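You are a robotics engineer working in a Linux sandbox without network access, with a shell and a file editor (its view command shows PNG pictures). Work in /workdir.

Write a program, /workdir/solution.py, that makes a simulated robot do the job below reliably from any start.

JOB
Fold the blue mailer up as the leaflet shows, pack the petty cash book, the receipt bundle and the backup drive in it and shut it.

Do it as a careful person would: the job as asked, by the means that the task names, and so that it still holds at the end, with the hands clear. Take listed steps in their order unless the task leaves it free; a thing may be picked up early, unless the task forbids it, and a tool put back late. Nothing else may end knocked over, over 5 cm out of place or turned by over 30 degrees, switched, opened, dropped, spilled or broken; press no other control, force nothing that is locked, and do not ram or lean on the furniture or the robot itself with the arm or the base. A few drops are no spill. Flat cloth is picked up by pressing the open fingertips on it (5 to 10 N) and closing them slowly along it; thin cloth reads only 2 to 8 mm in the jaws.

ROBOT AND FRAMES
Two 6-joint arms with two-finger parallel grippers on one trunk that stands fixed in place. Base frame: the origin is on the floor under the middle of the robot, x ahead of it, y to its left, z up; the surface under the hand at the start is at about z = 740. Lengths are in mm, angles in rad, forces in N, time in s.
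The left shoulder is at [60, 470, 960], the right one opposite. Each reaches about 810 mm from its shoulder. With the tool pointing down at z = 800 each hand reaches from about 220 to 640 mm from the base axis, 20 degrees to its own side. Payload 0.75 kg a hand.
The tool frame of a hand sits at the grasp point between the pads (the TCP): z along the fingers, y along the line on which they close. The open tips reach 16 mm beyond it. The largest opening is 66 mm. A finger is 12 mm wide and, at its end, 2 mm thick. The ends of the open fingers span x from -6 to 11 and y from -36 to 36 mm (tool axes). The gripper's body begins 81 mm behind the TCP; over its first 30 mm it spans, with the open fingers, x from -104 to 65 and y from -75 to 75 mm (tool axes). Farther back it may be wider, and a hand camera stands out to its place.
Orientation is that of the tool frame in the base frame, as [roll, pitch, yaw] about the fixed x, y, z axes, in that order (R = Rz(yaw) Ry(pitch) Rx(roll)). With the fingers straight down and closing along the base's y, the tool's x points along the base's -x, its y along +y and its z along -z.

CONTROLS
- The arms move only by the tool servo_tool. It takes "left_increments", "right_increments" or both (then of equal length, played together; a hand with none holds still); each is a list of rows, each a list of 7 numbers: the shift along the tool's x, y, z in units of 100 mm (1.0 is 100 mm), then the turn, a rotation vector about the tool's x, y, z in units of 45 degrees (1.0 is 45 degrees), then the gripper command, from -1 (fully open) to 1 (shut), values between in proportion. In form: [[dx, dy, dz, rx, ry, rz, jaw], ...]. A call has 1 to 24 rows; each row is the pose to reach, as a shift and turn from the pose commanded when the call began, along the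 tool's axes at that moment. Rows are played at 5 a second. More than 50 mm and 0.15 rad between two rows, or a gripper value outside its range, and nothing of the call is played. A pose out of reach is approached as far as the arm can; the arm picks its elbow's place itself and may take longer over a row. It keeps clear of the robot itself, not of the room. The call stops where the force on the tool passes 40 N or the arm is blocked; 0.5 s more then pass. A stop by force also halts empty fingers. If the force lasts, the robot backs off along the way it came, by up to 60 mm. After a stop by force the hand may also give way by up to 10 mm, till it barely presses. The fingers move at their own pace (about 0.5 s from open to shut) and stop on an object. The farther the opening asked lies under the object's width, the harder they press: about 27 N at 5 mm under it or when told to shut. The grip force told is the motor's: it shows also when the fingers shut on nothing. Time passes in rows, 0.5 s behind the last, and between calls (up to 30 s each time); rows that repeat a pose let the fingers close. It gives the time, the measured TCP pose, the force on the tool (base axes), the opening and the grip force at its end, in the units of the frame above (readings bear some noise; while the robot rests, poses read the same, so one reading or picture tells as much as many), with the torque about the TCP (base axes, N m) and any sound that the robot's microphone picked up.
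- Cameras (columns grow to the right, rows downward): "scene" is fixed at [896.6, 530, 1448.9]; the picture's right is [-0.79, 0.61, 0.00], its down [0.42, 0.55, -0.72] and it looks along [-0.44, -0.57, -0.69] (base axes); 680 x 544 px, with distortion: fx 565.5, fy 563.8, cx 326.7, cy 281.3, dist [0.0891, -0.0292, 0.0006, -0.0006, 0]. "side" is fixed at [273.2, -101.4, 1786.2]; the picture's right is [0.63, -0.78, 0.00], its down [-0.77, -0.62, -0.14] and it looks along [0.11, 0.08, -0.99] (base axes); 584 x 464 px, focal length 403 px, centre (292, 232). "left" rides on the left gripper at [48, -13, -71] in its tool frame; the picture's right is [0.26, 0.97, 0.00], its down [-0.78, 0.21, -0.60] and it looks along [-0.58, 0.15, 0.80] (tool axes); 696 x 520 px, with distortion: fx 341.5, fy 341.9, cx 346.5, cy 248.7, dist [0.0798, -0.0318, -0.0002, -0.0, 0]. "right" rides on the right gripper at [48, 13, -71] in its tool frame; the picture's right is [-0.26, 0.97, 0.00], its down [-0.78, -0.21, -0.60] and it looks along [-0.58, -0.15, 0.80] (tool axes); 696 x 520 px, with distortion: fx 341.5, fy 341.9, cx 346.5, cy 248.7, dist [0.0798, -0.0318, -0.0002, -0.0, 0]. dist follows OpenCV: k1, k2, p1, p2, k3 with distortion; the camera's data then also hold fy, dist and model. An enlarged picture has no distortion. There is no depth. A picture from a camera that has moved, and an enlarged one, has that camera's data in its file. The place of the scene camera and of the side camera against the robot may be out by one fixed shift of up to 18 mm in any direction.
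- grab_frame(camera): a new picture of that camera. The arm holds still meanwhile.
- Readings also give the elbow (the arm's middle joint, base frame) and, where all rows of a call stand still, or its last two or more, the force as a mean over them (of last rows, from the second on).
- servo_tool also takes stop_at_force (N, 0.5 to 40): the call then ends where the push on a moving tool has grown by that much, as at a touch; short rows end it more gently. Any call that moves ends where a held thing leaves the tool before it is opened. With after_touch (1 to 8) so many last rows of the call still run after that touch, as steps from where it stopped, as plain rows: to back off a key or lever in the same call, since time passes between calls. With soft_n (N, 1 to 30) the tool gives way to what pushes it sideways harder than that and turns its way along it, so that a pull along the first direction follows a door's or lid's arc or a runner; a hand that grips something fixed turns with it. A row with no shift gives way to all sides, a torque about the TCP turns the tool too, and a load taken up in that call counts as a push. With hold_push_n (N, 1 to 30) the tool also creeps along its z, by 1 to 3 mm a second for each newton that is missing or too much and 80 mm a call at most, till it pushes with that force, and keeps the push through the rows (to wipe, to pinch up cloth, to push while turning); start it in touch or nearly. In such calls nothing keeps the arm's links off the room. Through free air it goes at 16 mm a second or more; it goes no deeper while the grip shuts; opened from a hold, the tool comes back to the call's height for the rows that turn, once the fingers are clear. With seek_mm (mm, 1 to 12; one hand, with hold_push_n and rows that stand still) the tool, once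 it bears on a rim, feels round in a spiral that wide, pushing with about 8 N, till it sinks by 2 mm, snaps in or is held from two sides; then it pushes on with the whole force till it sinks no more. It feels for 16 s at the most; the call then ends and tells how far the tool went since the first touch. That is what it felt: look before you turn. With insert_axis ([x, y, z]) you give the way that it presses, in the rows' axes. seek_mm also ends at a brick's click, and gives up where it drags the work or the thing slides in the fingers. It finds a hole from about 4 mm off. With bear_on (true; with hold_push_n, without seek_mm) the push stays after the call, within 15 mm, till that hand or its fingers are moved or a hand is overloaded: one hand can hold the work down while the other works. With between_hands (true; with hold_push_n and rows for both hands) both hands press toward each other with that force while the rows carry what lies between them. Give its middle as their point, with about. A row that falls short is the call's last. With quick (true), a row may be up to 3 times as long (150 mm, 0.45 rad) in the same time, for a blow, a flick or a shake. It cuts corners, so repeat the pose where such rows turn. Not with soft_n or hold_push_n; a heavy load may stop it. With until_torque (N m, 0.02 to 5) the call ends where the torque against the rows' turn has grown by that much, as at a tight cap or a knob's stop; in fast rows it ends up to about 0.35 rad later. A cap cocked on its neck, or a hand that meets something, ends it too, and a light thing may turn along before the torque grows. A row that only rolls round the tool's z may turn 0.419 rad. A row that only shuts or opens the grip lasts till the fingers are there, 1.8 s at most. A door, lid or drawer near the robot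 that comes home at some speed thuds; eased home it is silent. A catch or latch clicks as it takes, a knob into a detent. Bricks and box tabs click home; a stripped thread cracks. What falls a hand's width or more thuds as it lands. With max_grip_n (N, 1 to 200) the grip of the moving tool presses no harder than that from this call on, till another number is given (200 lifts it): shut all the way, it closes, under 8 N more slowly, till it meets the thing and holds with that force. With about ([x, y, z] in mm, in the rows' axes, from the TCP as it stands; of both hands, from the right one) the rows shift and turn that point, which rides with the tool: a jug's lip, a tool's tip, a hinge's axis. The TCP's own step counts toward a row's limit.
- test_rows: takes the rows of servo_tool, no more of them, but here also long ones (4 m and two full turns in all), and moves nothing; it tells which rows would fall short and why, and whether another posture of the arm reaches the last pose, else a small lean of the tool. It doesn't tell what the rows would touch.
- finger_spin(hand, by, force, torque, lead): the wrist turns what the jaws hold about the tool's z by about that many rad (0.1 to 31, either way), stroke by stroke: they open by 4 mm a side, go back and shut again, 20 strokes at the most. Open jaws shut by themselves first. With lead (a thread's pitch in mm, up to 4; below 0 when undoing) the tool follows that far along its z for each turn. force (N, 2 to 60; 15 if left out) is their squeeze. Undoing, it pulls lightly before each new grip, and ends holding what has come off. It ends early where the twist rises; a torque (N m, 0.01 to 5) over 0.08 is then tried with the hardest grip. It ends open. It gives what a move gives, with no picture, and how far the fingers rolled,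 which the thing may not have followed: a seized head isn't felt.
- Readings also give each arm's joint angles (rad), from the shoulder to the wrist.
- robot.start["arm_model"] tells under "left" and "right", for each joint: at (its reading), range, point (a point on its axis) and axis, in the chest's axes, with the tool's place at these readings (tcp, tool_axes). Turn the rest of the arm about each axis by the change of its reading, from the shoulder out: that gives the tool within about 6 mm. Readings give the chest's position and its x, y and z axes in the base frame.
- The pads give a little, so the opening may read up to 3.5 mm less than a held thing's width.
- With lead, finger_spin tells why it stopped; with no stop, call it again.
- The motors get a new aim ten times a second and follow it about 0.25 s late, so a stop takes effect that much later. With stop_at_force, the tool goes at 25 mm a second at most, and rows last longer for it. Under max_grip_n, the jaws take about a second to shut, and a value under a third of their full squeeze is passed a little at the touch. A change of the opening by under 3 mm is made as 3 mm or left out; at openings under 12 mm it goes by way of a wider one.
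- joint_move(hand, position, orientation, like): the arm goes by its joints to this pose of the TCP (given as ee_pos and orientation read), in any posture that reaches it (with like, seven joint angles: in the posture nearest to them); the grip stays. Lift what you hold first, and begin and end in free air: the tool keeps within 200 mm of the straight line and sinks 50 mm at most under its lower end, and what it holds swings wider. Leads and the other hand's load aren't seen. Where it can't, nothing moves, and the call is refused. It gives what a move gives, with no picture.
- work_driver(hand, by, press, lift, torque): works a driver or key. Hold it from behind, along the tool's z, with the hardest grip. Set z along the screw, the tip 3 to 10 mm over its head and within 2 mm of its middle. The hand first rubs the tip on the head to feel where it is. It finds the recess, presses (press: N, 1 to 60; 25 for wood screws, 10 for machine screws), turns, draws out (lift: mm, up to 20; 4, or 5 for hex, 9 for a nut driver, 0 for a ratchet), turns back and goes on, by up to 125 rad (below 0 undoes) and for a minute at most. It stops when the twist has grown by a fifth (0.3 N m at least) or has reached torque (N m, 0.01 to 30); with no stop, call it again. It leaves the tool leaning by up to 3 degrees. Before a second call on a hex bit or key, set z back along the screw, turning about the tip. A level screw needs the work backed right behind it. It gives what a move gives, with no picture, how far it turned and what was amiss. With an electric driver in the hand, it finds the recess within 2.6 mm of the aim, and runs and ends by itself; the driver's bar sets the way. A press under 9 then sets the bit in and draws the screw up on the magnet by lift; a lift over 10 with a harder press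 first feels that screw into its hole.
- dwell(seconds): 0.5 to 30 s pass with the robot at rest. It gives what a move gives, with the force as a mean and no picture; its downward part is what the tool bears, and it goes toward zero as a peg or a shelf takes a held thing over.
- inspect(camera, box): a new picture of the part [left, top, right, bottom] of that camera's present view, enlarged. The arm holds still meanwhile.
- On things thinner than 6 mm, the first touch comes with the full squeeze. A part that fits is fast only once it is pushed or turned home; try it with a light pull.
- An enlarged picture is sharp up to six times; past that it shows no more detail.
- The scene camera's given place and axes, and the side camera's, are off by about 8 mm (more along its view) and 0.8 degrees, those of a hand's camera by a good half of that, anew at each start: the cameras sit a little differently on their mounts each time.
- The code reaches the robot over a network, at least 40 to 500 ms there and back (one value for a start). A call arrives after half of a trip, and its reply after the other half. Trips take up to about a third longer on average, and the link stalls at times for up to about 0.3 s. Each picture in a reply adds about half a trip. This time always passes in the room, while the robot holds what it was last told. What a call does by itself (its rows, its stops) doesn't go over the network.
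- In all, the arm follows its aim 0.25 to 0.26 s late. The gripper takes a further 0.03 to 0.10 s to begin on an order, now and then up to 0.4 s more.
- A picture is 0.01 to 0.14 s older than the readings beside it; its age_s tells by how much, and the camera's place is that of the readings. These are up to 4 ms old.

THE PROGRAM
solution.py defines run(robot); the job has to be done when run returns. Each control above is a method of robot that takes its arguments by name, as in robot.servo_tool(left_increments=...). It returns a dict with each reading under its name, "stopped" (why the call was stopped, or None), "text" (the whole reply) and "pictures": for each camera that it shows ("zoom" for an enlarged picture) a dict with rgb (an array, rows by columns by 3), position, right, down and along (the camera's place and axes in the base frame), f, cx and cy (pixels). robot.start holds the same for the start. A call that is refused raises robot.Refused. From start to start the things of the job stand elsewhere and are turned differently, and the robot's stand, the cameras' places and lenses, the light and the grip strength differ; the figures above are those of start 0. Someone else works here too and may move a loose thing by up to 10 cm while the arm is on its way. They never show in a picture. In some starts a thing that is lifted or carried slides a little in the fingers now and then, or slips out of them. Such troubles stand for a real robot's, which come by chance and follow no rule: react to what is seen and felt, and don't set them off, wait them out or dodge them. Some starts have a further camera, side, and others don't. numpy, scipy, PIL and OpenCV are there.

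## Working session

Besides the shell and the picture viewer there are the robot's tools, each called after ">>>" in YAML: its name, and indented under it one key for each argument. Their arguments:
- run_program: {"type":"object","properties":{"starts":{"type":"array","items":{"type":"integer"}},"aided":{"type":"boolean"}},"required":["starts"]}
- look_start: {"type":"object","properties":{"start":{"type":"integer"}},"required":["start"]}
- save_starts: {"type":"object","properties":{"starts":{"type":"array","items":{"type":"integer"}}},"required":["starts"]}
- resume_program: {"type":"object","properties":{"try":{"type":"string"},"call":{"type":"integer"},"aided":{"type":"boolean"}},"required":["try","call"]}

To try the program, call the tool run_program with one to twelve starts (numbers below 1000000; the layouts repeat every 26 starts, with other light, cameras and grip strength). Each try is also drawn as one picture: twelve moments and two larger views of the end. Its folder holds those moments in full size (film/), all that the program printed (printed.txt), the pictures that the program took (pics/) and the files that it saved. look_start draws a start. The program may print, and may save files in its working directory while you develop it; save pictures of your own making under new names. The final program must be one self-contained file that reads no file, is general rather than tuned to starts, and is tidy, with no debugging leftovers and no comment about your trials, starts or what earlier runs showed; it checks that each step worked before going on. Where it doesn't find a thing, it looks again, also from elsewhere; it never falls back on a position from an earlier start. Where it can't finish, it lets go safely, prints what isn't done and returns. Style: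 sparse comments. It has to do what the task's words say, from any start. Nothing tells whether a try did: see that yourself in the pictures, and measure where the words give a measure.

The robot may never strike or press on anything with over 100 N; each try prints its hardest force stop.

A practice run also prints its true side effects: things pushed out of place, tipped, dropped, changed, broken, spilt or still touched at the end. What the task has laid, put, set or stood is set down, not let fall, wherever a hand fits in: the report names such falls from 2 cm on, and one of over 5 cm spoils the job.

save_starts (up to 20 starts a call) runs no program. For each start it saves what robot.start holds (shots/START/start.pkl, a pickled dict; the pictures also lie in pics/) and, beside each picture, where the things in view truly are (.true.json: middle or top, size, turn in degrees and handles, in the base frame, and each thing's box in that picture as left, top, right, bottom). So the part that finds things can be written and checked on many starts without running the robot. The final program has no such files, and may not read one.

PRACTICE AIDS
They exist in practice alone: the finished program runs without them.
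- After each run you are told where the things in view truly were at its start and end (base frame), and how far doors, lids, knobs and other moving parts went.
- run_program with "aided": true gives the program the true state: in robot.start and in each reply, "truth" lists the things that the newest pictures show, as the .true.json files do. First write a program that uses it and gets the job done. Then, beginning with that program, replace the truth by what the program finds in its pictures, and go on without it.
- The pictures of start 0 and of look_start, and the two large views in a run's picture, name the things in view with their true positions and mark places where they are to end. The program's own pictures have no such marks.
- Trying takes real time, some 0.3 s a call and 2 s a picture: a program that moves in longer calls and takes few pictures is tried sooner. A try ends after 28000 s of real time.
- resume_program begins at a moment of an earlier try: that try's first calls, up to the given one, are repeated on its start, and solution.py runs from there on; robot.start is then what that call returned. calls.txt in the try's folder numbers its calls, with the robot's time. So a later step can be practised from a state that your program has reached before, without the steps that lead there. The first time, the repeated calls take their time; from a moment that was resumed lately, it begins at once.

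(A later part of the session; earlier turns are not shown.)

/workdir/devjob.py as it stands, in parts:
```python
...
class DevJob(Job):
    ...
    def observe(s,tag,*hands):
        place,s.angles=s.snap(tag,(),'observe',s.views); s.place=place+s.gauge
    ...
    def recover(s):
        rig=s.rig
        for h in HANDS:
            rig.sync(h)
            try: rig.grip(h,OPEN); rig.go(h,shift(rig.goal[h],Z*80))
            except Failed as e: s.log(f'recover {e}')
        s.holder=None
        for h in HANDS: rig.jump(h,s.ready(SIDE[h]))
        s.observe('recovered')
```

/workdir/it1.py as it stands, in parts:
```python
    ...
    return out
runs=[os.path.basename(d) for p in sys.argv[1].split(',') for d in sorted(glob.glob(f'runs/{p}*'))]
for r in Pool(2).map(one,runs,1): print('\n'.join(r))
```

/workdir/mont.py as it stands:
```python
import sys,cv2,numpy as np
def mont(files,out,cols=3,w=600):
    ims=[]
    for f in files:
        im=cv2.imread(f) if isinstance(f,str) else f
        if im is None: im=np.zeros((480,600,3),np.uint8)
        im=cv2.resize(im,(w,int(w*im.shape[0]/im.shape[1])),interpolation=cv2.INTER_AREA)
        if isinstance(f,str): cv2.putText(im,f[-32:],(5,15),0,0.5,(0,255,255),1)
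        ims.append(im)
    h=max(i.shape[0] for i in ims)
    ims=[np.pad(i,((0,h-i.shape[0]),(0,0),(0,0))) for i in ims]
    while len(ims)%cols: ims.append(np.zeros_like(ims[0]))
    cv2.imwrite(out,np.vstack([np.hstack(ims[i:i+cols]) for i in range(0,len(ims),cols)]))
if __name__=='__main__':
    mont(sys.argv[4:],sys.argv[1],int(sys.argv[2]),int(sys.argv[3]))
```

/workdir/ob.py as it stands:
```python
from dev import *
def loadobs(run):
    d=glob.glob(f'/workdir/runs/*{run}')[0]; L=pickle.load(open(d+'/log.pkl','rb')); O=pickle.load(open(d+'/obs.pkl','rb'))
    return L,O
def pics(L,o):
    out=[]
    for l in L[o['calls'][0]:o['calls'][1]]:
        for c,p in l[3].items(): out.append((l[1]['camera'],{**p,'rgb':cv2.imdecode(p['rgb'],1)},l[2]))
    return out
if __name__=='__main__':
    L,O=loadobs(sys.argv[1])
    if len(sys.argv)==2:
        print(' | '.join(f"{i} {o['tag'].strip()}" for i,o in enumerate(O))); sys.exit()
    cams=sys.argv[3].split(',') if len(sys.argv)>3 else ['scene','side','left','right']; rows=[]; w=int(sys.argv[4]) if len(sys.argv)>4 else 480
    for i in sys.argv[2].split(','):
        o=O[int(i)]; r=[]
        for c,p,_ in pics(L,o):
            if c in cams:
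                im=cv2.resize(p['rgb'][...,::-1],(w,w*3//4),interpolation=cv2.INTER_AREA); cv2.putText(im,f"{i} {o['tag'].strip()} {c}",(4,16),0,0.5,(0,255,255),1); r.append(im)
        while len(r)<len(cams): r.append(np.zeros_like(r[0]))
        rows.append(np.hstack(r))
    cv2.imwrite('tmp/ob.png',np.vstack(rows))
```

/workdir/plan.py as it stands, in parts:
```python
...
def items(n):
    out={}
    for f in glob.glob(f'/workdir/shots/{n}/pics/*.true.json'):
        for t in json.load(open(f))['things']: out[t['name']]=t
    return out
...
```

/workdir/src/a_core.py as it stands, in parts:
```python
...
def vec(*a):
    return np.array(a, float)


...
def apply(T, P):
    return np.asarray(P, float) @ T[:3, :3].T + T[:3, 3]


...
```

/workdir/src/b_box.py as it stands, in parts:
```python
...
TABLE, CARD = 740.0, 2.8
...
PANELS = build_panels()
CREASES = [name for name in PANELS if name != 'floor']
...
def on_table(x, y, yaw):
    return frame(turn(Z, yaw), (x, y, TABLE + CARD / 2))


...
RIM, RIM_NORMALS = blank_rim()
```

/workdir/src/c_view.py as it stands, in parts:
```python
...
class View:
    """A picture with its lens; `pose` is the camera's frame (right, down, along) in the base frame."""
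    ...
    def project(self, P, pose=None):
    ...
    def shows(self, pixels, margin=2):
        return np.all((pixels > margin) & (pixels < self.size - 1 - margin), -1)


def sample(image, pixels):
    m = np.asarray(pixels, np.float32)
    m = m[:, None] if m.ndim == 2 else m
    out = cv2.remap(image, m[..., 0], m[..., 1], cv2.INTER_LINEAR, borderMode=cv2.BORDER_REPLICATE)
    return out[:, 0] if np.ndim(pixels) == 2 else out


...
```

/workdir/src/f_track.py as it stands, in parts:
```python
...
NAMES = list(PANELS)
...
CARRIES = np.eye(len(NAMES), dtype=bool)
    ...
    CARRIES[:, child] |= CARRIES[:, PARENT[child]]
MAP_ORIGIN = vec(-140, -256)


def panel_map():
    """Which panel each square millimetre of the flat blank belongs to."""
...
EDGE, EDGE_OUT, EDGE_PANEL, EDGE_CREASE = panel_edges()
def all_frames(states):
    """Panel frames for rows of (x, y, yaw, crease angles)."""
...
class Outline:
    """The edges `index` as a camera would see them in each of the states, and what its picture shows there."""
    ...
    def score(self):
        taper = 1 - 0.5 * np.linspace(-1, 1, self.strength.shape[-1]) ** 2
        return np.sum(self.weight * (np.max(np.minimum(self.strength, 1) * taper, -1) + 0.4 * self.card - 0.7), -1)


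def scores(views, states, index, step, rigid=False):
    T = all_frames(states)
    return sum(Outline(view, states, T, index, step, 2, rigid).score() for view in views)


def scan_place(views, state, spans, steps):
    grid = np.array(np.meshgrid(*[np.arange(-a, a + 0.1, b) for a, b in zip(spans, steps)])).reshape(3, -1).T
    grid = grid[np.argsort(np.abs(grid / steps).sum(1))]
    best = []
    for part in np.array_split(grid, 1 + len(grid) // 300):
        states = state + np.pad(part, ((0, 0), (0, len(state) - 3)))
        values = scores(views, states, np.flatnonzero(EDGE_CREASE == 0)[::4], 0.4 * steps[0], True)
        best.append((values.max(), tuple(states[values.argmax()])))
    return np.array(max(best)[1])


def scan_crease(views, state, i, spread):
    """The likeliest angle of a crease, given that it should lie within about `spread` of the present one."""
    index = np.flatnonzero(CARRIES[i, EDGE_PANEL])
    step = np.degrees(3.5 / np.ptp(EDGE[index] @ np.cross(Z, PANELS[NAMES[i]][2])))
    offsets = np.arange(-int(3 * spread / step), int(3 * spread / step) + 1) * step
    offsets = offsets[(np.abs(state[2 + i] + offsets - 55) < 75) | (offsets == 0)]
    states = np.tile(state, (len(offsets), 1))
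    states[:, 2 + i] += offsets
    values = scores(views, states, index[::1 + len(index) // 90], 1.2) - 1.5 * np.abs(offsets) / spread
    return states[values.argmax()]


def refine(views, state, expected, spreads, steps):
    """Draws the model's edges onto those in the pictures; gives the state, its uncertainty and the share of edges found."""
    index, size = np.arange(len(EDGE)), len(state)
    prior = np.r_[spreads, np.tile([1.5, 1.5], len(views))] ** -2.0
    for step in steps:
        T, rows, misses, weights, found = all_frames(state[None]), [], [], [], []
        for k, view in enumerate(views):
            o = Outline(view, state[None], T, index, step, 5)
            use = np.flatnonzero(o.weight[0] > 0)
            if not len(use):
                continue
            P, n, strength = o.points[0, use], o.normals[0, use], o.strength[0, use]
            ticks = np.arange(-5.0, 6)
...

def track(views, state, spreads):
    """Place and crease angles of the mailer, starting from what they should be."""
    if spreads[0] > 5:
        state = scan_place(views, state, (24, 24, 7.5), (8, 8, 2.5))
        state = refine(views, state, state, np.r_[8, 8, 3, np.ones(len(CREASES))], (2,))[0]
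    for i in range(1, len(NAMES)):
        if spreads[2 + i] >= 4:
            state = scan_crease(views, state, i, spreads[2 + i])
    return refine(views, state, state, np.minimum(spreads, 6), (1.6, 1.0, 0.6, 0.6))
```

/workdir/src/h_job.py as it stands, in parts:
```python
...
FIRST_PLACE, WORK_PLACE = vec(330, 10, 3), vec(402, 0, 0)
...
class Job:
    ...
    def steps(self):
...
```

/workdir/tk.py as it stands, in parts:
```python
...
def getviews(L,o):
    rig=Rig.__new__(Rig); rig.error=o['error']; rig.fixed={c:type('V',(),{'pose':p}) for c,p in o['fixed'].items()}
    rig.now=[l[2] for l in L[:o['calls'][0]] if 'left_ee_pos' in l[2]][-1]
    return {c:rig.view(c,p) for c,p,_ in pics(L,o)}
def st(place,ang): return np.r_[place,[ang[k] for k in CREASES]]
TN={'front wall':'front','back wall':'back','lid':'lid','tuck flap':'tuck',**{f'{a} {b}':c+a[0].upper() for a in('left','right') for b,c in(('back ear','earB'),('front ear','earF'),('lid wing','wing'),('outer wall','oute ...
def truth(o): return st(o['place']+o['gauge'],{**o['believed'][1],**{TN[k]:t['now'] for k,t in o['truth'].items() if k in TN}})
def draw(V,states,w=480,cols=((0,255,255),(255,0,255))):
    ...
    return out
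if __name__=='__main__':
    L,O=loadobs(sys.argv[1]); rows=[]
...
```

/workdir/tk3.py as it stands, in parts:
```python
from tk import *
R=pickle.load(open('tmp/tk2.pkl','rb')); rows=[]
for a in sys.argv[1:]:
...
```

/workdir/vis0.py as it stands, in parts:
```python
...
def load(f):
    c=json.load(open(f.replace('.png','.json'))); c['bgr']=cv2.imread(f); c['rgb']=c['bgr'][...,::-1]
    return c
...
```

```bash
cd /workdir; cat runs/036_start2/trace.txt | cut -c1-170; for r in 0 3 4 8 13 15 17; do echo "--- $r"; grep -E "pried|back held|the back|the front|FAIL" runs/036_start$r/trace.txt | cut -c1-150; done
```

```text
54 cal [264 54 21.2] 
gauge [ 3.1  0.4 -0.3] variant 3
MARK cal call 44
== clear
54 items [264 54 21.2] 
    r[402.0, -329.0, 748.0] -22 t0 p[600.0, -235.0, 748.0] 116 t0 b[633.0, 212.0, 748.0] 38 t0
74 items [263 54 21.3] 
    r[288.0, -482.0, 748.0] -45 t0 p[600.0, -235.0, 748.0] 116 t0 b[422.0, 468.0, 748.0] 61 t0
74 items [263 54 21.3] 
    r[288.0, -482.0, 748.0] -45 t0 p[600.0, -235.0, 748.0] 116 t0 b[422.0, 468.0, 748.0] 61 t0
93 items [263 54 21.3] 
    r[288.0, -482.0, 748.0] -45 t0 p[430.0, -455.0, 748.0] 103 t0 b[422.0, 468.0, 748.0] 61 t0
MARK clear call 78
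== walls
93 shift [263 54 21.3] 
110 shift [326 12 3.8] 
121 pry [328 14 4.2] 
138   pried [330 16 3.2] wingL=25 |l m[ 2 10 -5] F[-3  6 -3] w32
142   held [330 16 3.0] wingL=28 |l m[ 3  8 -2] F[ 1  4 -2] w32
146 pry [330 16 3.0] wingL=10
158 wing [331 17 2.8] 
184   caught [331 17 2.7] wingL=43 |l m[-1 -2  0] F[ 9 -3  0] w2
197   top [329 18 3.9] back=104 wingL=6 |l m[3 0 2] F[2 2 7] w2
212 shift [329 17 3.8] wingL=15
225 shift [395 1 0.4] 
MARK pose2 call 183
236 pry [397 3 0.4] back=48
254   pried [396 3 0.6] earFL=48 |l m[0 4 1] F[-3  7  0] w39
259   held [396 2 0.6]  |l m[0 2 3] F[-3  5  2] w39
262 pry [396 2 0.6] earFL=25
274   caught [396 2 0.6] earFL=43 |l m[-1  0  0] F[-5  8  8] w2
282   top [396 2 0.6] front=63 earFL=56 |l m[ 0 -1  0] F[-7  3  5] w2
MARK frontstart call 236
289 ear [396 2 0.6] front=34 earFL=30
297   flat [396 2 0.5] front=20 earFL=-1 |l m[ 1 -2  1] F[ 2 -2  4] w0
301 front [396 2 0.6] front=26 earFL=8
319   front held [397 2 0.3] front=155 earFL=-59 earFR=-59 |l m[-2 -3 -1] F[-12   6   7] w66
327 the front wall [397 2 0.3] front=91 earFL=-30 earFR=-31
343 back [400 5 0.6] 
MARK front call 280
365   back held [397 5 1.6] earBL=-21 wingL=18 earBR=-24 |l m[11  1  9] F[11  1 18] w0
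373 the back wall [396 5 2.0] earBR=-10
MARK walls call 297
== earsL
392   earFL held [396 5 2.0] front=85 back=85 earBL=-9 earFL=144 |l m[-1 -2  1] F[0 2 0] w0
398 an ear [396 5 2.0] earFL=85
415   earBL held [396 5 2.1] back=77 earBL=147 |l m[ 1 -1  0] F[-3  2  3] w0
421 an ear [396 5 2.1] 
MARK earsL call 328
== earsR
436 held floor [396 5 2.0] earBL=86
454   earFR held [396 5 2.1] earFR=147 |r m[1 3 3] F[ 1  0 -2] w0
461 an ear [396 5 2.1] earFR=86
477   earBR held [396 5 2.1] earBR=144 |r m[-1  1  1] F[ 3  2 -5] w0
483 an ear [396 5 2.1] 
MARK earsR call 370
== rollR
486 pry [396 5 2.1] earBR=85
505   pried [396 5 2.1] topR=38 innerR=17 |r m[ 1 -6  1] F[-2 -4 -2] w41
510   held [396 5 2.1] topR=44 |r m[ 2 -3  3] F[ 3 -1 -1] w31
514 pry [396 5 2.1] topR=20 innerR=6
MARK priedR call 401
528   roll [396 5 2.1] outerR=68 topR=44 innerR=15 |r m[ 1 -1  1] F[-5 -5  4] w52
532   roll [396 6 2.1] earBR=96 earFR=95 outerR=91 topR=51 innerR=65 |r m[2 1 4] F[-3 -7  4] w54
534   roll [396 6 2.1] back=80 earBR=89 earFR=90 topR=42 innerR=108 |r m[ 3  7 19] F[ 1  2 10] w26
536   pinched [396 6 2.1] innerR=113 |r m[ 3  5 18] F[-3 -1 12] w22
541 rolled [396 6 2.2] earFR=86 outerR=38 topR=25 innerR=50
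FAIL rollR t=541 Failed a side wall did not catch in its slots <lambda>:1196 roll_side:1048
541   failed [396 6 2.2]  |l m[-1  0  4] F[ 1  0 26] w0 |r m[-2  0  0] F[ 6  4 -2] w33
--- 0
169   pried [332 19 0.2]  |l m[ 0  1 -1] F[-1  2 -3] w17
204   pried [333 19 -0.2]  |l m[1 0 3] F[-1  2 -3] w0
237   pried [333 20 -0.3] wingL=24 |l m[ 2 11 -6] F[ 0  4 -4] w34
387   pried [398 3 -0.3] earFL=48 |l m[-1  5  0] F[-3  8  0] w39
FAIL walls t=445 Blocked stopped in row 23 (left hand): the force on the tool passed its limit at 40 N (the readings are from after the stop); the com
--- 3
146   pried [329 5 6.2]  |l m[ 1 -1  2] F[ 0  0 -3] w20
171   pried [331 6 5.2]  |l m[1 0 1] F[ 0  0 -3] w12
196   pried [331 8 4.6]  |l m[0 0 2] F[ 4 -2 -3] w13
221   pried [332 9 4.0] wingL=26 |l m[ 1  8 -5] F[-3  5 -4] w35
336   pried [393 4 1.0] earFL=48 |l m[0 5 1] F[-3  7  1] w37
396 the front wall [425 -3 -13.6] front=52
FAIL walls t=407 Blocked stopped in row 18 (left hand): the force on the tool passed its limit at 40 N (the readings are from after the stop); the com
--- 4
157   pried [332 18 0.8]  |l m[-1  1 -1] F[-1  1 -4] w0
186   pried [332 18 0.8]  |l m[1 0 1] F[-2  2 -2] w0
218   pried [333 19 0.5] wingL=26 |l m[ 4 10 -4] F[-2  6 -4] w34
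354   pried [403 6 0.7] earFL=50 |l m[0 4 2] F[-2  6  0] w37
441 the front wall [403 6 0.6] front=88 earFL=-12 earFR=-19
483   back held [404 10 1.8] back=147 earBL=-23 wingL=18 earBR=-26 |l m[7 0 9] F[11  0 16] w0
493 the back wall [403 10 2.2] earBR=-12
644   pried [403 11 2.8] topR=38 innerR=16 |r m[ 2 -5 -1] F[-1 -4 -2] w48
MARK priedR call 446
FAIL rollR t=689 Failed a side wall did not catch in its slots <lambda>:1196 roll_side:1048
--- 8
FAIL walls t=173 Failed the blank could not be slid into place raise_walls:963 shift_blank:826
--- 13
175   pried [332 2 5.8]  |l m[0 0 1] F[ 4 -3 -2] w17
207   pried [332 3 5.2] wingL=3 |l m[ 1 -1  3] F[ 2  0 -2] w22
236   pried [333 4 4.8] wingL=28 |l m[ 1  7 -4] F[-1  4 -4] w38
374   pried [400 5 0.7] earFL=50 |l m[1 3 1] F[-1  5 -1] w41
442 the front wall [444 -8 -12.3] front=56
473 the front wall [444 -8 -12.3] 
506 the front wall [444 -8 -12.3] 
FAIL walls t=506 Failed the front wall would not stay folded raise_walls:972 repeat:985
--- 15
151   pried [339 16 2.1] wingL=27 |l m[ 3 10 -4] F[ 1  4 -6] w32
282   pried [403 5 0.5] earFL=47 |l m[-1  5  0] F[-5 10  4] w44
FAIL walls t=335 Blocked stopped in row 1 (left hand): the force on the tool passed its limit at 40 N (the readings are from after the stop); the comm
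--- 17
148   pried [332 8 3.2]  |l m[ 2 -2  3] F[ 3 -2 -3] w0
175   pried [332 8 3.2]  |l m[1 0 2] F[ 0  0 -2] w0
203   pried [334 9 2.4] wingL=26 |l m[ 3 10 -4] F[-2  6 -4] w33
330   pried [400 -1 -0.7] earFL=46 |l m[0 4 0] F[-4  8  2] w46
411 the front wall [401 -2 -1.0] front=90 earFL=-24 earFR=-26
452   back held [401 1 0.2] earBL=-21 wingL=18 earBR=-25 |l m[11  1  8] F[11  1 16] w0
461 the back wall [400 1 0.3] earBR=-11
602   pried [402 -1 0.6] topR=39 innerR=16 |r m[ 2 -3  2] F[-2 -4 -2] w40
MARK priedR call 448
FAIL rollR t=643 Failed a side wall did not catch in its slots <lambda>:1196 roll_side:1048
```

```bash
cd /workdir; cat runs/040_start2/trace.txt runs/043_start2/trace.txt runs/045_start2/trace.txt runs/049_start2/trace.txt | cut -c1-190; cat dev.py
```

```text
== rollR
524   back held [398 7 3.6] back=92 lid=8 wingR=14 |r p[ 72 -88  77] m[ 5 -4 -1] F[11  2 -5] w0
536   front nudged [398 7 3.6] front=90 back=86 lid=2 |r p[-75 -50  58] m[-2  0  0] F[-6 -6  1] w0
542 pry [398 7 3.6] 
MARK priedR call 424
555   roll [398 7 3.7] wingR=2 outerR=66 topR=46 innerR=16 |r p[ -21 -134   89] m[ 1 -1  2] F[-5 -4  4] w52
558   roll [398 7 3.7] earBR=90 earFR=90 outerR=90 topR=81 |r p[-21 -87  63] m[ 1 -1  1] F[-3 -6  2] w56
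560   roll [398 7 3.6] topR=94 innerR=19 |r p[-22 -87  53] m[0 0 3] F[-2 -5  4] w54
562   roll [398 7 3.6] topR=99 innerR=33 |r p[-21 -89  40] m[1 2 4] F[-5 -5  4] w46
FAIL rollR t=564 Blocked stopped in row 3 (right hand): the held thing left the tool; the commanded pose is now the measured one roll_side:1056 go:566 move:563 drive:548 send:505
564   failed [398 8 3.7] innerR=57 |l p[-13  55   5] m[0 0 0] F[-1  0  4] w0 |r p[-21 -96  24] m[0 0 0] F[0 0 1] w31
572   rocked [398 8 3.4] topR=80 innerR=101 |r p[ -23 -106   14] m[-1 -1  6] F[ -9 -13  13] w9 ~heard: click, click
574   released [398 8 3.7]  |r p[ -22 -105   90] m[ 0 -1  0] F[ 0 -1 -4] w34
580   pressed [398 8 3.7] topR=95 innerR=85 |r p[  -5 -103   74] m[-1  0  1] F[10 13 22] w0
585 rolled [398 8 3.6] 
MARK rollR call 482
== pryL
601 held floor [398 8 3.4] 
604 pry [398 8 3.5] 
623   pried [399 8 3.4] topL=20 innerL=34 |l p[-12 202  59] m[-1  6  0] F[-5  6  0] w42
628   held [399 8 3.2]  |l p[-12 199  61] m[0 3 3] F[-2  4 -1] w42
631 pry [399 8 3.2] topL=6 innerL=15
MARK pryL call 524
== rollL
FAIL rollL t=651 Blocked stopped in row 8 (left hand): the force on the tool passed its limit at 42 N (the readings are from after the stop); the commanded pose is now the measured one roll_
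651   failed [401 6 3.0] earBL=90 earFL=91 outerL=90 topL=99 innerL=39 |l p[-13  89  47] m[0 0 0] F[-1  0  5] w33 |r p[-12 -58   3] m[0 0 0] F[2 0 3] w0
638   wings [399 8 3.3]  |l p[ 57 135 154] m[-1  0 -2] F[-5  6  1] w2
645   wings held [399 8 3.2] back=89 wingL=-18 |l p[ 82 135 153] m[-1  0 -2] F[-7  1 -1] w2
652 wings [399 8 3.2] wingL=-2
MARK flatwing call 543
== rollL
670   roll [399 8 3.1] earBL=90 earFL=90 outerL=89 topL=98 innerL=63 |l p[-23  98  10] m[-1 -4  2] F[ 2 -4  4] w45
674   pinched [399 8 3.0] topL=69 innerL=111 |l p[-23 103  14] m[-1 -2 -1] F[  5 -10  -5] w9
677   rocked [398 8 3.2] topL=78 innerL=102 |l p[-24 104  14] m[-2 -1  6] F[-7 11 10] w9
680   released [398 8 3.2]  |l p[-22 106  91] m[0 1 1] F[-1  0 -4] w34
685   pressed [398 8 3.2] topL=92 innerL=88 |l p[ -6 103  76] m[-1  0  3] F[ 8 -7 26] w0 ~heard: click, click
690 rolled [398 8 3.2] 
MARK rollL call 584
== free
MARK free call 587
== book
698 items [398 8 3.2] 
    r[288.0, -482.0, 748.0] -45 t0 p[430.0, -455.0, 748.0] 103 t0 b[422.0, 468.0, 748.0] 61 t0
701 items [398 8 3.3] 
    r[288.0, -482.0, 748.0] -45 t0 p[430.0, -455.0, 748.0] 103 t0 b[422.0, 468.0, 748.0] 61 t0
708   gripped [398 8 3.3]  |r p[   8 -464    4] m[0 0 0] F[1 0 5] w56
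716   set [398 8 3.2]  |r p[ -9 -11   6] m[0 1 2] F[3 4 5] w56
723 packed [397 6 3.0] lid=-1
MARK book call 621
== receipts
723 items [397 6 3.0] 
    r[288.0, -482.0, 748.0] -45 t0 p[389.0, -5.0, 751.0] 93 t0 b[422.0, 468.0, 748.0] 61 t0
727 items [397 6 3.0] 
    r[288.0, -482.0, 748.0] -45 t0 p[389.0, -5.0, 751.0] 93 t0 b[422.0, 468.0, 748.0] 61 t0
731   gripped [397 6 3.0]  |r p[-131 -483    3] m[ 0 -1 -1] F[ 4 -1  7] w55
741   set [397 6 3.0]  |r p[ -9 -12  21] m[0 0 1] F[-2 -3  7] w55
748 packed [397 6 3.0] 
MARK receipts call 653
== drive
748 items [397 6 3.0] 
    r[389.0, -5.0, 766.0] -87 t0 p[389.0, -5.0, 751.0] 93 t0 b[422.0, 468.0, 748.0] 61 t0
752 items [397 6 2.9] 
    r[389.0, -5.0, 766.0] -87 t0 p[389.0, -5.0, 751.0] 93 t0 b[422.0, 468.0, 748.0] 61 t0
758   gripped [397 6 2.9]  |l p[ 47 461   4] m[1 1 0] F[-2  0  3] w54
767   set [397 6 3.0]  |l p[-10  10  39] m[-1 -2  4] F[-8  9  5] w54
773 packed [397 6 3.0] 
MARK drive call 686
== wings0
779   wings [396 7 2.6]  |l p[ 72 137 156] m[0 0 0] F[-4  2  3] w2 |r p[  68 -139  155] m[-1 -2  0] F[-6 -5  0] w2
789   wings held [397 6 3.2] wingL=92 wingR=92 |l p[ 31  95 159] m[0 0 2] F[-4  6  1] w2 |r p[ 29 -96 156] m[-1 -1 -1] F[-3 -6 -1] w2
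796 wings [397 6 3.2] wingL=52 wingR=52
MARK wings0 call 705
== wings
812   wings pinched [397 5 2.6] wingL=157 wingR=157 |l p[ 62  53 148] m[ 0  0 -2] F[-5  3  2] w21 |r p[ 61 -54 148] m[-1 -1 -1] F[-5 -3  2] w23
820 the wings [397 5 2.7] wingL=93 wingR=93
MARK wings call 719
== lid
831 held wall [397 5 2.7] 
837   tuck gripped [397 5 2.7]  |l p[ 74  25 243] m[ 0  0 -2] F[-6  6  0] w2
848   tuck held [397 5 2.7] tuck=98 |l p[ 27  24 197] m[ 0 -1  2] F[-2  4  4] w2 |r p[   2 -102   78] m[1 2 2] F[ 0  1 15] w64
MARK lid call 746
== tuck
868   tuck over [397 5 2.5] lid=58 tuck=110 |l p[-30   2 113] m[-3 -3  0] F[-4 -2  8] w48 |r p[   2 -102   78] m[1 2 2] F[ 1  1 14] w64
872   tuck in [397 5 2.5] lid=72 |l p[-33   3  87] m[-2 -2  1] F[-1 -1  6] w57 |r p[   2 -101   78] m[1 3 2] F[ 0  1 14] w64
876   opened [397 5 2.4] tuck=103 |l p[-58   6 105] m[3 1 1] F[-4  8  0] w66 |r p[   2 -102   78] m[1 2 2] F[ 0  1 16] w64
880   down [397 5 2.4] lid=91 tuck=89 |l p[-64   6  72] m[3 1 2] F[1 0 4] w66 |r p[   2 -102   78] m[1 2 2] F[ 0  0 15] w64
887   pressed [397 5 2.4]  |l p[-64   6  71] m[3 1 1] F[ 5 -5 16] w66
892 lid [397 5 2.5] 
MARK tuck call 783
== end
MARK end call 786
901 later [397 5 2.6] 
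import glob,json,pickle,os,sys
import numpy as np
for f in sorted(glob.glob('/workdir/src/[a-y]_*.py')): exec(compile(open(f).read(),f,'exec'))
np.set_printoptions(suppress=True,linewidth=200,precision=2)
from mont import mont
POSES={int(k):v for k,v in json.load(open('/workdir/poses.json')).items()}
def pic(f):
    c=json.load(open(f.replace('.png','.json'))); c['rgb']=cv2.imread(f)[...,::-1]; return c
def rundir(n): return glob.glob(f'/workdir/runs/{int(n):03d}_*')[0] if str(n).isdigit() else glob.glob(f'/workdir/runs/*{n}')[0]
def bgr(v): return np.ascontiguousarray(v.rgb[...,::-1].astype(np.uint8))
def drawbox(im,v,pose,ang,sc=1,col=(0,255,255)):
    F=panel_frames(pose,ang)
    for n,p in PANELS.items():
        o=p[3]; o=np.vstack([np.linspace(a,b,6) for a,b in zip(o,np.roll(o,-1,0))])
        P=apply(F[n],np.c_[o,np.full(len(o),0)])
        if (apply(inv(v.pose),P)[:,2]<10).any(): continue
        px=(v.project(P)+0.5)*sc-0.5
        cv2.polylines(im,[(px*8).astype(np.int32)],True,col,1,cv2.LINE_AA,3)
    return im
def fitcam(v,pose,reaches=(30,20,12,6,3,3)):
    for r in reaches:
        i,f,n=rim_edges(v,pose,r)
        if len(i)<15: return None
        P=apply(pose,RIM[i]+Z*CARD/2); T0=v.pose
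        s=least_squares(lambda x:np.r_[np.sum((v.project(P,T0@nudge(x))-f)*n,1),x[:3]*0.02,x[3:]*0.05],np.zeros(6),loss='cauchy',f_scale=max(0.5,r/5))
        v.pose=T0@nudge(s.x)
    return i,s.fun[:-6],s
def loadlog(n):
    L=pickle.load(open(rundir(n)+'/log.pkl','rb'))
    for l in L:
        for p in l[3].values(): p['rgb']=cv2.imdecode(p['rgb'],1)
    return L
def readq(r,h):
    q=np.delete(r[h+'_joint angles'],2)*joint_signs(SIDE[h])
    T=frame(Rotation.from_euler('xyz',r[h+'_orientation']).as_matrix(),r[h+'_ee_pos'])
    e=solve_arm(SIDE[h],T,q)
    return (e if e is not None and np.abs(e-q).max()<0.02 else q),T
```

```bash
cd /workdir; cp -r src src_v1
python3 - <<'E'
import re
s=open('src/f_track.py').read()
a=s.index('def scores(views'); b=s.index('def refine(')
s=s[:a]+'''def scores(views, states, index, step, rigid=False):
    """How well each state fits the pictures; card under the table counts against it."""
    out = []
    for part in np.array_split(states, 1 + len(states) // 300):
        T = all_frames(part)
        outlines = [Outline(view, part, T, index, step, 2, rigid) for view in views]
        out.append(sum(o.score() for o in outlines) - np.clip(TABLE - 4 - outlines[0].points[..., 2].min(1), 0, None))
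    return np.concatenate(out)


def edges_of(panels, without, most):
    """Edge samples of the panels and what hangs on them, but for what hangs on the creases `without`."""
    index = np.flatnonzero((CARRIES[panels].any(0) & ~CARRIES[without].any(0))[EDGE_PANEL])
    return index[::1 + len(index) // most]


def grid_of(*axes):
    return np.stack(np.meshgrid(*axes), -1).reshape(-1, len(axes))


def scan_place(views, state, doubtful, spans, steps):
    grid = grid_of(*[np.arange(-a, a + 0.1, b) for a, b in zip(spans, steps)])
    states = state + np.pad(grid[np.argsort(np.abs(grid / steps).sum(1))], ((0, 0), (0, len(CREASES))))
    state = states[scores(views, states, edges_of([0], doubtful, 160), 0.4 * steps[0], True).argmax()]
    return refine(views, state, np.r_[8, 8, 3, np.ones(len(CREASES))], (2,))[0]


def scan_creases(views, state, groups, spreads, doubtful):
    """The likeliest angles of some groups of creases; those of a group bend alike."""
    axes, ways, own = [], np.zeros((len(groups), len(state))), sum(groups, [])
    index = edges_of(own, [i for i in doubtful if i > max(own)], 90)
    for group, way in zip(groups, ways):
        way[np.add(group, 2)] = 1 / len(group)
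        step = np.degrees(3.5 / np.ptp(EDGE[index] @ np.cross(Z, PANELS[NAMES[group[0]]][2])))
        count = int(3 * spreads[2 + group[-1]] / step)
        offsets = np.arange(-count, count + 1) * step
        axes.append(offsets[(np.abs(state @ way + offsets / len(group) - 42) < 88) | (offsets == 0)])
    grid = grid_of(*axes)
    states = state + grid @ ways
    costs = 1.5 * np.abs(grid / [spreads[2 + group[-1]] for group in groups]).sum(1)
    return states[np.argmax(scores(views, states, index, 1.2) - costs)]


'''+s[b:]
s=s.replace('def refine(views, state, expected, spreads, steps):','def refine(views, state, spreads, steps):')
s=s.replace("    index, size = np.arange(len(EDGE)), len(state)\n","    index, size, expected = np.arange(len(EDGE)), len(state), state\n")
a=s.index('def track(')
s=s[:a]+'''def track(views, state, spreads, far=False):
    """Place and crease angles of the mailer, starting from what they should be, give or take `spreads`."""
    doubtful = [i for i in range(1, len(NAMES)) if spreads[2 + i] > 8]
    moved = scan_place(views, state, doubtful, *(((150, 150, 36), (10, 10, 3)) if far else ((24, 24, 7.5), (8, 8, 2.5))))
    fits = []
    for guess in (moved, state):
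        for groups in SCANS:
            groups = [group for group in groups if spreads[2 + group[-1]] >= 4]
            if groups:
                guess = scan_creases(views, guess, groups, spreads, doubtful)
        fits.append(refine(views, guess, np.minimum(spreads, 6), (1.6, 1.0, 0.6, 0.6)))
    return fits[scores(views, np.array([fit[0] for fit in fits]), np.arange(len(EDGE)), 0.7).argmax()]
'''
s=s.replace("MAP_ORIGIN = vec(-140, -256)\n",'''MAP_ORIGIN = vec(-140, -256)
SCANS = [[[i], [i + 1, i + 2]] if name.startswith('outer') else [[i]]
         for i, name in enumerate(NAMES) if not name.startswith(('floor', 'top', 'inner'))]
''')
open('src/f_track.py','w').write(s)
E
cat > tk2.py <<'E'
from tk import *
from multiprocessing import Pool
CAMS=(sys.argv[2] if len(sys.argv)>2 else 'scene,side,left,right').split(',')
def one(run):
    L,O=loadobs(run); out=[]; est=None; ptr=None; locked=set()
    for i,o in enumerate(O):
        if o['kind']!='observe': continue
        tr=truth(o); b=st(*o['believed']); known=np.r_[[1,1,1],[k in o['known'] for k in CREASES]]>0; tag=o['tag']
        if tag in('cal','recovered') or not any('left_ee_pos' in l[2] for l in L[:o['calls'][0]]): continue
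        V={c:v for c,v in getviews(L,o).items() if c in CAMS}
        ix=lambda k:3+CREASES.index(k); doubt={}
        if est is None:
            est=b.copy(); ptr=b.copy()
            for k in 'LR':
                if b[ix('top'+k)]+b[ix('inner'+k)]>170 and tag!='rolled': locked|={n+k for n in('outer','top','inner','earF','earB')}
        for k in CREASES:
            if abs(b[ix(k)]-ptr[ix(k)])>0.5: est[ix(k)]=b[ix(k)]; doubt[k]=15
        if tag=='shift' and np.abs(tr-est)[:2].max()>20: est[:3]=(FIRST_PLACE if tr[4]<20 else WORK_PLACE)
        if tag=='pry':
            for k in ('wingL','earFL','innerL','innerR'):
                if abs(tr[ix(k)]-est[ix(k)])>3: doubt[k]=15
        if tag=='the front wall': est[ix('earFL')]=est[ix('earFR')]=-22; doubt.update(earFL=15,earFR=15,front=20)
        if tag=='the back wall': est[ix('earBL')]=est[ix('earBR')]=-12; doubt.update(earBL=15,earBR=15,back=20)
        if tag=='rolled':
            k='L' if b[ix('outerL')]>80 and 'outerL' not in locked else 'R'
            for n in('outer','top','inner'): est[ix(n+k)]=90; doubt[n+k]=50
        if tag=='lid': doubt.update(lid=30,tuck=20)
        for k in locked: est[ix(k)]=90
        sp=np.r_[3,3,1,[0.1 if k in locked else doubt.get(k,5 if abs(est[ix(k)])>3 else 2) for k in CREASES]]
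        t=time.process_time(); s,sd,share=track(list(V.values()),est,sp); far=''
        if share<0.25: far=f' far{share:.2f}'; s,sd,share=track(list(V.values()),est,sp,True)
        t=time.process_time()-t
        e=(s-tr)*known
        for k in('L','R'):
            a,c=ix('top'+k),ix('inner'+k)
            if known[a] and known[c]: e[c]+=e[a]
            e[a]=0
            if s[a]+s[c]>165 and s[a-1]>80: locked|={n+k for n in('outer','top','inner','earF','earB')}
        out.append((run,i,tag+far,e,sd,share,t,known,tr,est)); est=s.copy(); ptr=st(o['place'],o['angles'])
    return out
if __name__=='__main__':
    runs=[os.path.basename(d) for p in sys.argv[1].split(',') for d in sorted(glob.glob(f'runs/{p}*'))]
    R=sum(Pool(2).map(one,runs,1),[]); pickle.dump(R,open('tmp/tk2.pkl','wb'))
    E=np.array([r[3] for r in R]); N=['x','y','yaw']+CREASES
    print(len(R),'time',np.percentile([r[6] for r in R],[50,95]),'share',np.percentile([r[5] for r in R],[0,5,50]))
    print(' '.join(f'{n}:{np.percentile(np.abs(E[:,k]),90):.1f}' for k,n in enumerate(N)))
    lim=np.r_[2.5,2.5,0.8,[3 if k in('front','back','lid') else 6 for k in CREASES]]; n=0
    for run,i,tag,e,sd,share,t,known,tr,b in R:
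        bad=np.flatnonzero(np.abs(e)>lim)
        if len(bad) or 'far' in tag:
            n+=1
            if n<40: print(run,i,tag,f'{share:.2f}',' '.join(f'{N[k]}:{e[k]:.1f}({sd[k]:.1f};t{tr[k]:.0f} b{b[k]:.0f})' for k in bad))
    print('bad',n)
E
time python3 tk2.py 036,039,04
```

```text
153 time [ 0.37 13.85] share [0.1  0.17 0.39]
x:1.2 y:1.4 yaw:0.2 front:32.1 back:50.7 lid:2.1 tuck:0.7 earBL:43.5 earFL:86.1 wingL:9.4 outerL:1.4 topL:0.0 innerL:1.9 earBR:1.9 earFR:51.9 wingR:2.0 outerR:1.6 topR:0.0 innerR:2.0
036_start0 22 pry 0.39 back:-52.6(1.2;t50 b-2)
036_start0 25 pry 0.36 back:-52.7(1.2;t50 b-2)
036_start0 28 front far0.24 0.24 front:-34.3(2.0;t34 b-0) back:-52.7(1.2;t50 b-2)
036_start13 21 shift 0.43 wingL:-13.5(4.5;t16 b14)
036_start13 23 pry 0.38 back:-49.5(1.1;t49 b-1)
036_start13 26 pry 0.36 back:-49.4(1.1;t49 b-0)
036_start13 29 front far0.25 0.25 front:-34.0(2.0;t34 b-0) back:-49.6(1.6;t49 b-0)
036_start13 31 the front wall far0.06 0.34 back:-47.3(1.3;t47 b-1)
036_start13 32 front 0.37 back:-46.6(1.3;t47 b-0)
036_start13 34 the front wall 0.36 back:-46.0(1.3;t47 b1)
036_start13 35 front 0.38 back:-45.9(1.3;t47 b1)
036_start13 37 the front wall 0.36 back:-45.5(1.3;t47 b1)
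036_start15 10 pry 0.39 wingL:10.0(3.1;t12 b-1)
036_start15 14 shift far0.18 0.18 
036_start15 15 shift far0.20 0.20 
036_start15 16 pry far0.17 0.17 back:-51.2(1.9;t50 b-1)
036_start15 19 pry far0.17 0.17 back:-51.1(1.7;t50 b-1)
036_start15 22 front far0.10 0.10 front:-35.3(1.9;t34 b-1) back:-51.1(1.8;t50 b-1) earFL:6.4(2.4;t31 b29)
036_start17 22 pry 0.34 back:-49.4(1.1;t47 b-2)
036_start17 25 pry 0.30 back:-49.4(1.1;t47 b-2)
036_start17 28 ear far0.16 0.16 front:-35.0(2.0;t35 b-1) back:-49.2(1.8;t47 b-2)
036_start17 30 front far0.18 0.15 x:10.1(1.0;t400 b401) yaw:2.7(0.2;t-0 b0) front:-25.8(1.7;t27 b-0) back:-49.0(1.2;t47 b-2) earFL:22.6(4.3;t8 b31)
036_start17 32 the front wall far0.18 0.18 x:3.8(0.7;t401 b410) yaw:1.2(0.2;t-0 b3) front:-23.6(2.4;t90 b1) back:-48.1(1.3;t47 b-2) earFR:46.5(5.9;t-26 b-22)
036_start17 33 back 0.31 earFR:46.1(4.3;t-26 b20)
036_start17 35 the back wall 0.37 wingL:-19.3(2.0;t18 b-1) earBR:17.0(1.2;t-11 b-12) earFR:46.6(4.1;t-26 b20)
036_start17 37 an ear 0.33 earFL:-86.8(1.0;t85 b-22) wingL:-19.3(2.0;t18 b-1) earBR:17.2(1.2;t-11 b6) earFR:51.3(1.9;t-26 b20)
036_start17 39 an ear 0.31 earFL:-86.1(0.9;t85 b-2) wingL:-19.3(2.0;t18 b-1) earBR:16.1(1.3;t-11 b6) earFR:51.3(5.0;t-26 b25)
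036_start17 40 held floor 0.26 back:-61.6(1.9;t77 b16) earBL:-93.9(5.0;t87 b-7) earFL:-85.9(1.8;t85 b-1) wingL:-19.2(2.0;t18 b-1) earFR:38.1(4.1;t-26 b25)
036_start17 42 an ear far0.24 0.24 back:-61.5(1.9;t77 b15) earBL:-93.9(5.0;t87 b-7) earFL:-85.9(2.0;t85 b-1) wingL:-19.2(2.0;t18 b-1) earFR:-82.3(4.3;t87 b12)
036_start17 44 an ear far0.25 0.25 back:-61.8(1.9;t77 b15) earBL:-93.9(5.0;t87 b-7) earFL:-85.9(2.0;t85 b-1) wingL:-19.2(2.0;t18 b-1) earFR:-86.3(1.7;t87 b4)
036_start17 45 pry far0.23 0.23 back:-65.0(1.7;t77 b15) earBL:-93.9(5.0;t87 b-7) earFL:-92.4(3.6;t85 b-1) earBR:-75.9(4.9;t84 b5) earFR:-86.7(1.3;t87 b0)
036_start17 48 pry far0.23 0.24 back:-65.1(1.7;t77 b12) earBL:-93.8(5.0;t87 b-7) earFL:-92.7(3.6;t85 b-7) earBR:-76.1(4.9;t84 b8) earFR:-86.8(1.3;t87 b0)
036_start17 53 rolled 0.34 back:-67.1(1.6;t81 b12) earBL:-93.6(4.8;t87 b-7) earFL:-91.3(3.6;t85 b-8) earFR:-86.9(2.0;t87 b-0)
036_start2 16 pry 0.25 back:-50.9(1.2;t48 b-2)
036_start2 19 pry far0.22 0.22 back:-50.9(1.2;t48 b-3)
036_start2 22 ear far0.16 0.16 front:-35.1(2.0;t34 b-1) back:-50.7(1.2;t48 b-3)
036_start2 24 front far0.19 0.19 front:-26.9(1.9;t26 b-1) back:-50.7(1.2;t48 b-2) earFL:24.3(3.8;t8 b32)
036_start2 26 the front wall far0.18 0.18 front:-88.7(1.8;t91 b-1) back:-50.6(1.2;t48 b-2) earFL:24.5(4.2;t-30 b-22) earFR:24.7(6.0;t-31 b-22)
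036_start2 27 back far0.18 0.18 front:-90.8(0.8;t91 b2) back:-50.2(1.2;t48 b-3) earFL:24.8(3.0;t-30 b-6) earFR:24.8(5.0;t-31 b-6)
bad 80
real	5m11.423s
user	9m54.058s
sys	0m16.172s
```

```bash
cd /workdir; cat > tint.py <<'E'
from tk import *
for n in range(20):
    S=pickle.load(open(f'shots/{n}/start.pkl','rb')); x,y,yaw=POSES[n][:3]; P=on_table(x,y,yaw); o=f'{n:2d}'
    for c,p in S['pictures'].items():
        v=View(p); a=v.project(apply(P,RIM-22*RIM_NORMALS)); b=v.project(apply(P,RIM+28*RIM_NORMALS)); ok=v.shows(a)&v.shows(b)
        if ok.sum()<20: o+=f' | {c} -'; continue
        A=sample(v.signs,a[ok])[:,0]; B=sample(v.signs,b[ok])[:,0]
        o+=f' | {c[:2]} {np.percentile(A,70):.2f} {np.percentile(B,35):.2f} {np.median(sample(v.rgb,a[ok]),0).astype(int)}'
    print(o)
E
python3 tint.py; cat poses.json | head -c 300; python3 tk.py 036_start15 14,16
```

```text
 0 | sc 0.34 0.00 [ 82 122 172] | ri 0.35 0.02 [ 81 122 171] | le 0.34 0.00 [ 78 117 165] | si 0.35 0.02 [ 81 118 169]
 1 | sc 0.26 -0.05 [119 160 199] | ri 0.22 -0.12 [42 36 33] | le 0.24 -0.06 [137 175 225] | si 0.27 -0.07 [100 133 170]
 2 | sc 0.26 -0.08 [ 84 112 140] | ri 0.25 -0.13 [69 85 97] | le 0.29 -0.05 [ 84 121 155] | si 0.28 -0.06 [77 94 95]
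 3 | sc 0.29 -0.03 [112 152 202] | ri 0.29 -0.05 [ 94 129 171] | le 0.28 -0.05 [104 141 180] | si 0.30 -0.03 [ 90 119 156]
 4 | sc 0.31 -0.02 [ 89 126 179] | ri 0.28 -0.07 [ 86 120 156] | le 0.29 -0.03 [ 92 130 173] | si 0.32 -0.01 [ 73  98 124]
 5 | sc 0.31 -0.03 [ 89 129 173] | ri 0.25 -0.09 [112 142 183] | le 0.32 -0.01 [ 90 135 181] | si 0.32 -0.01 [ 80 115 153]
 6 | sc 0.30 -0.04 [ 89 121 154] | ri 0.26 -0.07 [107 144 190] | le 0.32 -0.01 [107 154 208] | si 0.27 -0.05 [106 133 163]
 7 | sc 0.27 -0.05 [ 95 127 165] | ri 0.28 -0.05 [ 93 129 168] | le 0.30 -0.03 [ 97 138 184] | si 0.29 -0.04 [ 87 104 136]
 8 | sc 0.29 -0.05 [ 83 115 143] | ri 0.29 -0.04 [ 70 103 131] | le 0.29 -0.06 [ 85 123 159] | si 0.29 -0.05 [ 72  94 107]
 9 | sc 0.33 -0.01 [ 75 109 153] | ri 0.29 -0.04 [37 35 33] | le 0.28 -0.06 [ 88 126 162] | si 0.30 -0.04 [ 79 108 136]
10 | sc 0.25 -0.09 [ 76  99 118] | ri 0.28 -0.06 [ 93 128 170] | le 0.24 -0.10 [ 89 118 152] | si 0.25 -0.09 [ 77  97 116]
11 | sc 0.30 -0.02 [116 152 189] | ri 0.24 -0.05 [34 38 45] | le 0.29 -0.03 [104 150 194] | si 0.26 -0.08 [100 135 171]
12 | sc 0.32 -0.02 [ 96 139 195] | ri 0.28 -0.04 [ 97 134 170] | le 0.27 -0.07 [104 142 184] | si 0.34 -0.00 [ 72  97 121]
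13 | sc 0.33 -0.01 [ 79 117 161] | ri 0.31 -0.02 [ 94 137 183] | le 0.30 -0.04 [ 86 127 169] | si 0.31 -0.04 [ 77 108 142]
14 | sc 0.33 0.02 [ 88 126 155] | ri 0.32 -0.01 [ 92 132 181] | le 0.33 0.01 [101 150 211] | si 0.33 -0.01 [ 83 113 144]
15 | sc 0.27 -0.06 [103 145 178] | ri 0.27 -0.06 [ 96 133 155] | le 0.22 -0.11 [113 144 180] | si 0.28 -0.06 [ 89 120 151]
16 | sc 0.27 -0.07 [ 82 114 134] | ri 0.26 -0.07 [108 145 189] | le 0.24 -0.09 [ 93 120 152] | si 0.27 -0.08 [ 84 115 151]
17 | sc 0.32 -0.01 [ 81 114 140] | ri 0.29 -0.05 [ 94 133 178] | le 0.32 -0.02 [ 97 145 182] | si 0.32 -0.01 [ 67  88 116]
18 | sc 0.22 -0.10 [ 97 117 134] | ri 0.15 -0.08 [32 29 23] | le 0.25 -0.09 [ 79 106 134] | si 0.27 -0.09 [ 75 103 129]
19 | sc 0.25 -0.10 [ 86 116 145] | ri 0.05 -0.07 [118 146 162] | le 0.14 -0.06 [199 191 186] | si 0.27 -0.08 [ 64  85 110]
{"0": [327.3422593485551, 28.904762465758523, -4.302558792700271], "1": [331.9242966998412, 81.28987095999787, 19.47015080846659], "2": [263.83753013517116, 54.07030717572184, 21.220471625490077], "3": [311.6216163105558, -55.397008385136225, 32.56570790095928], "4": [276.6575042122382, 47.217218913
```

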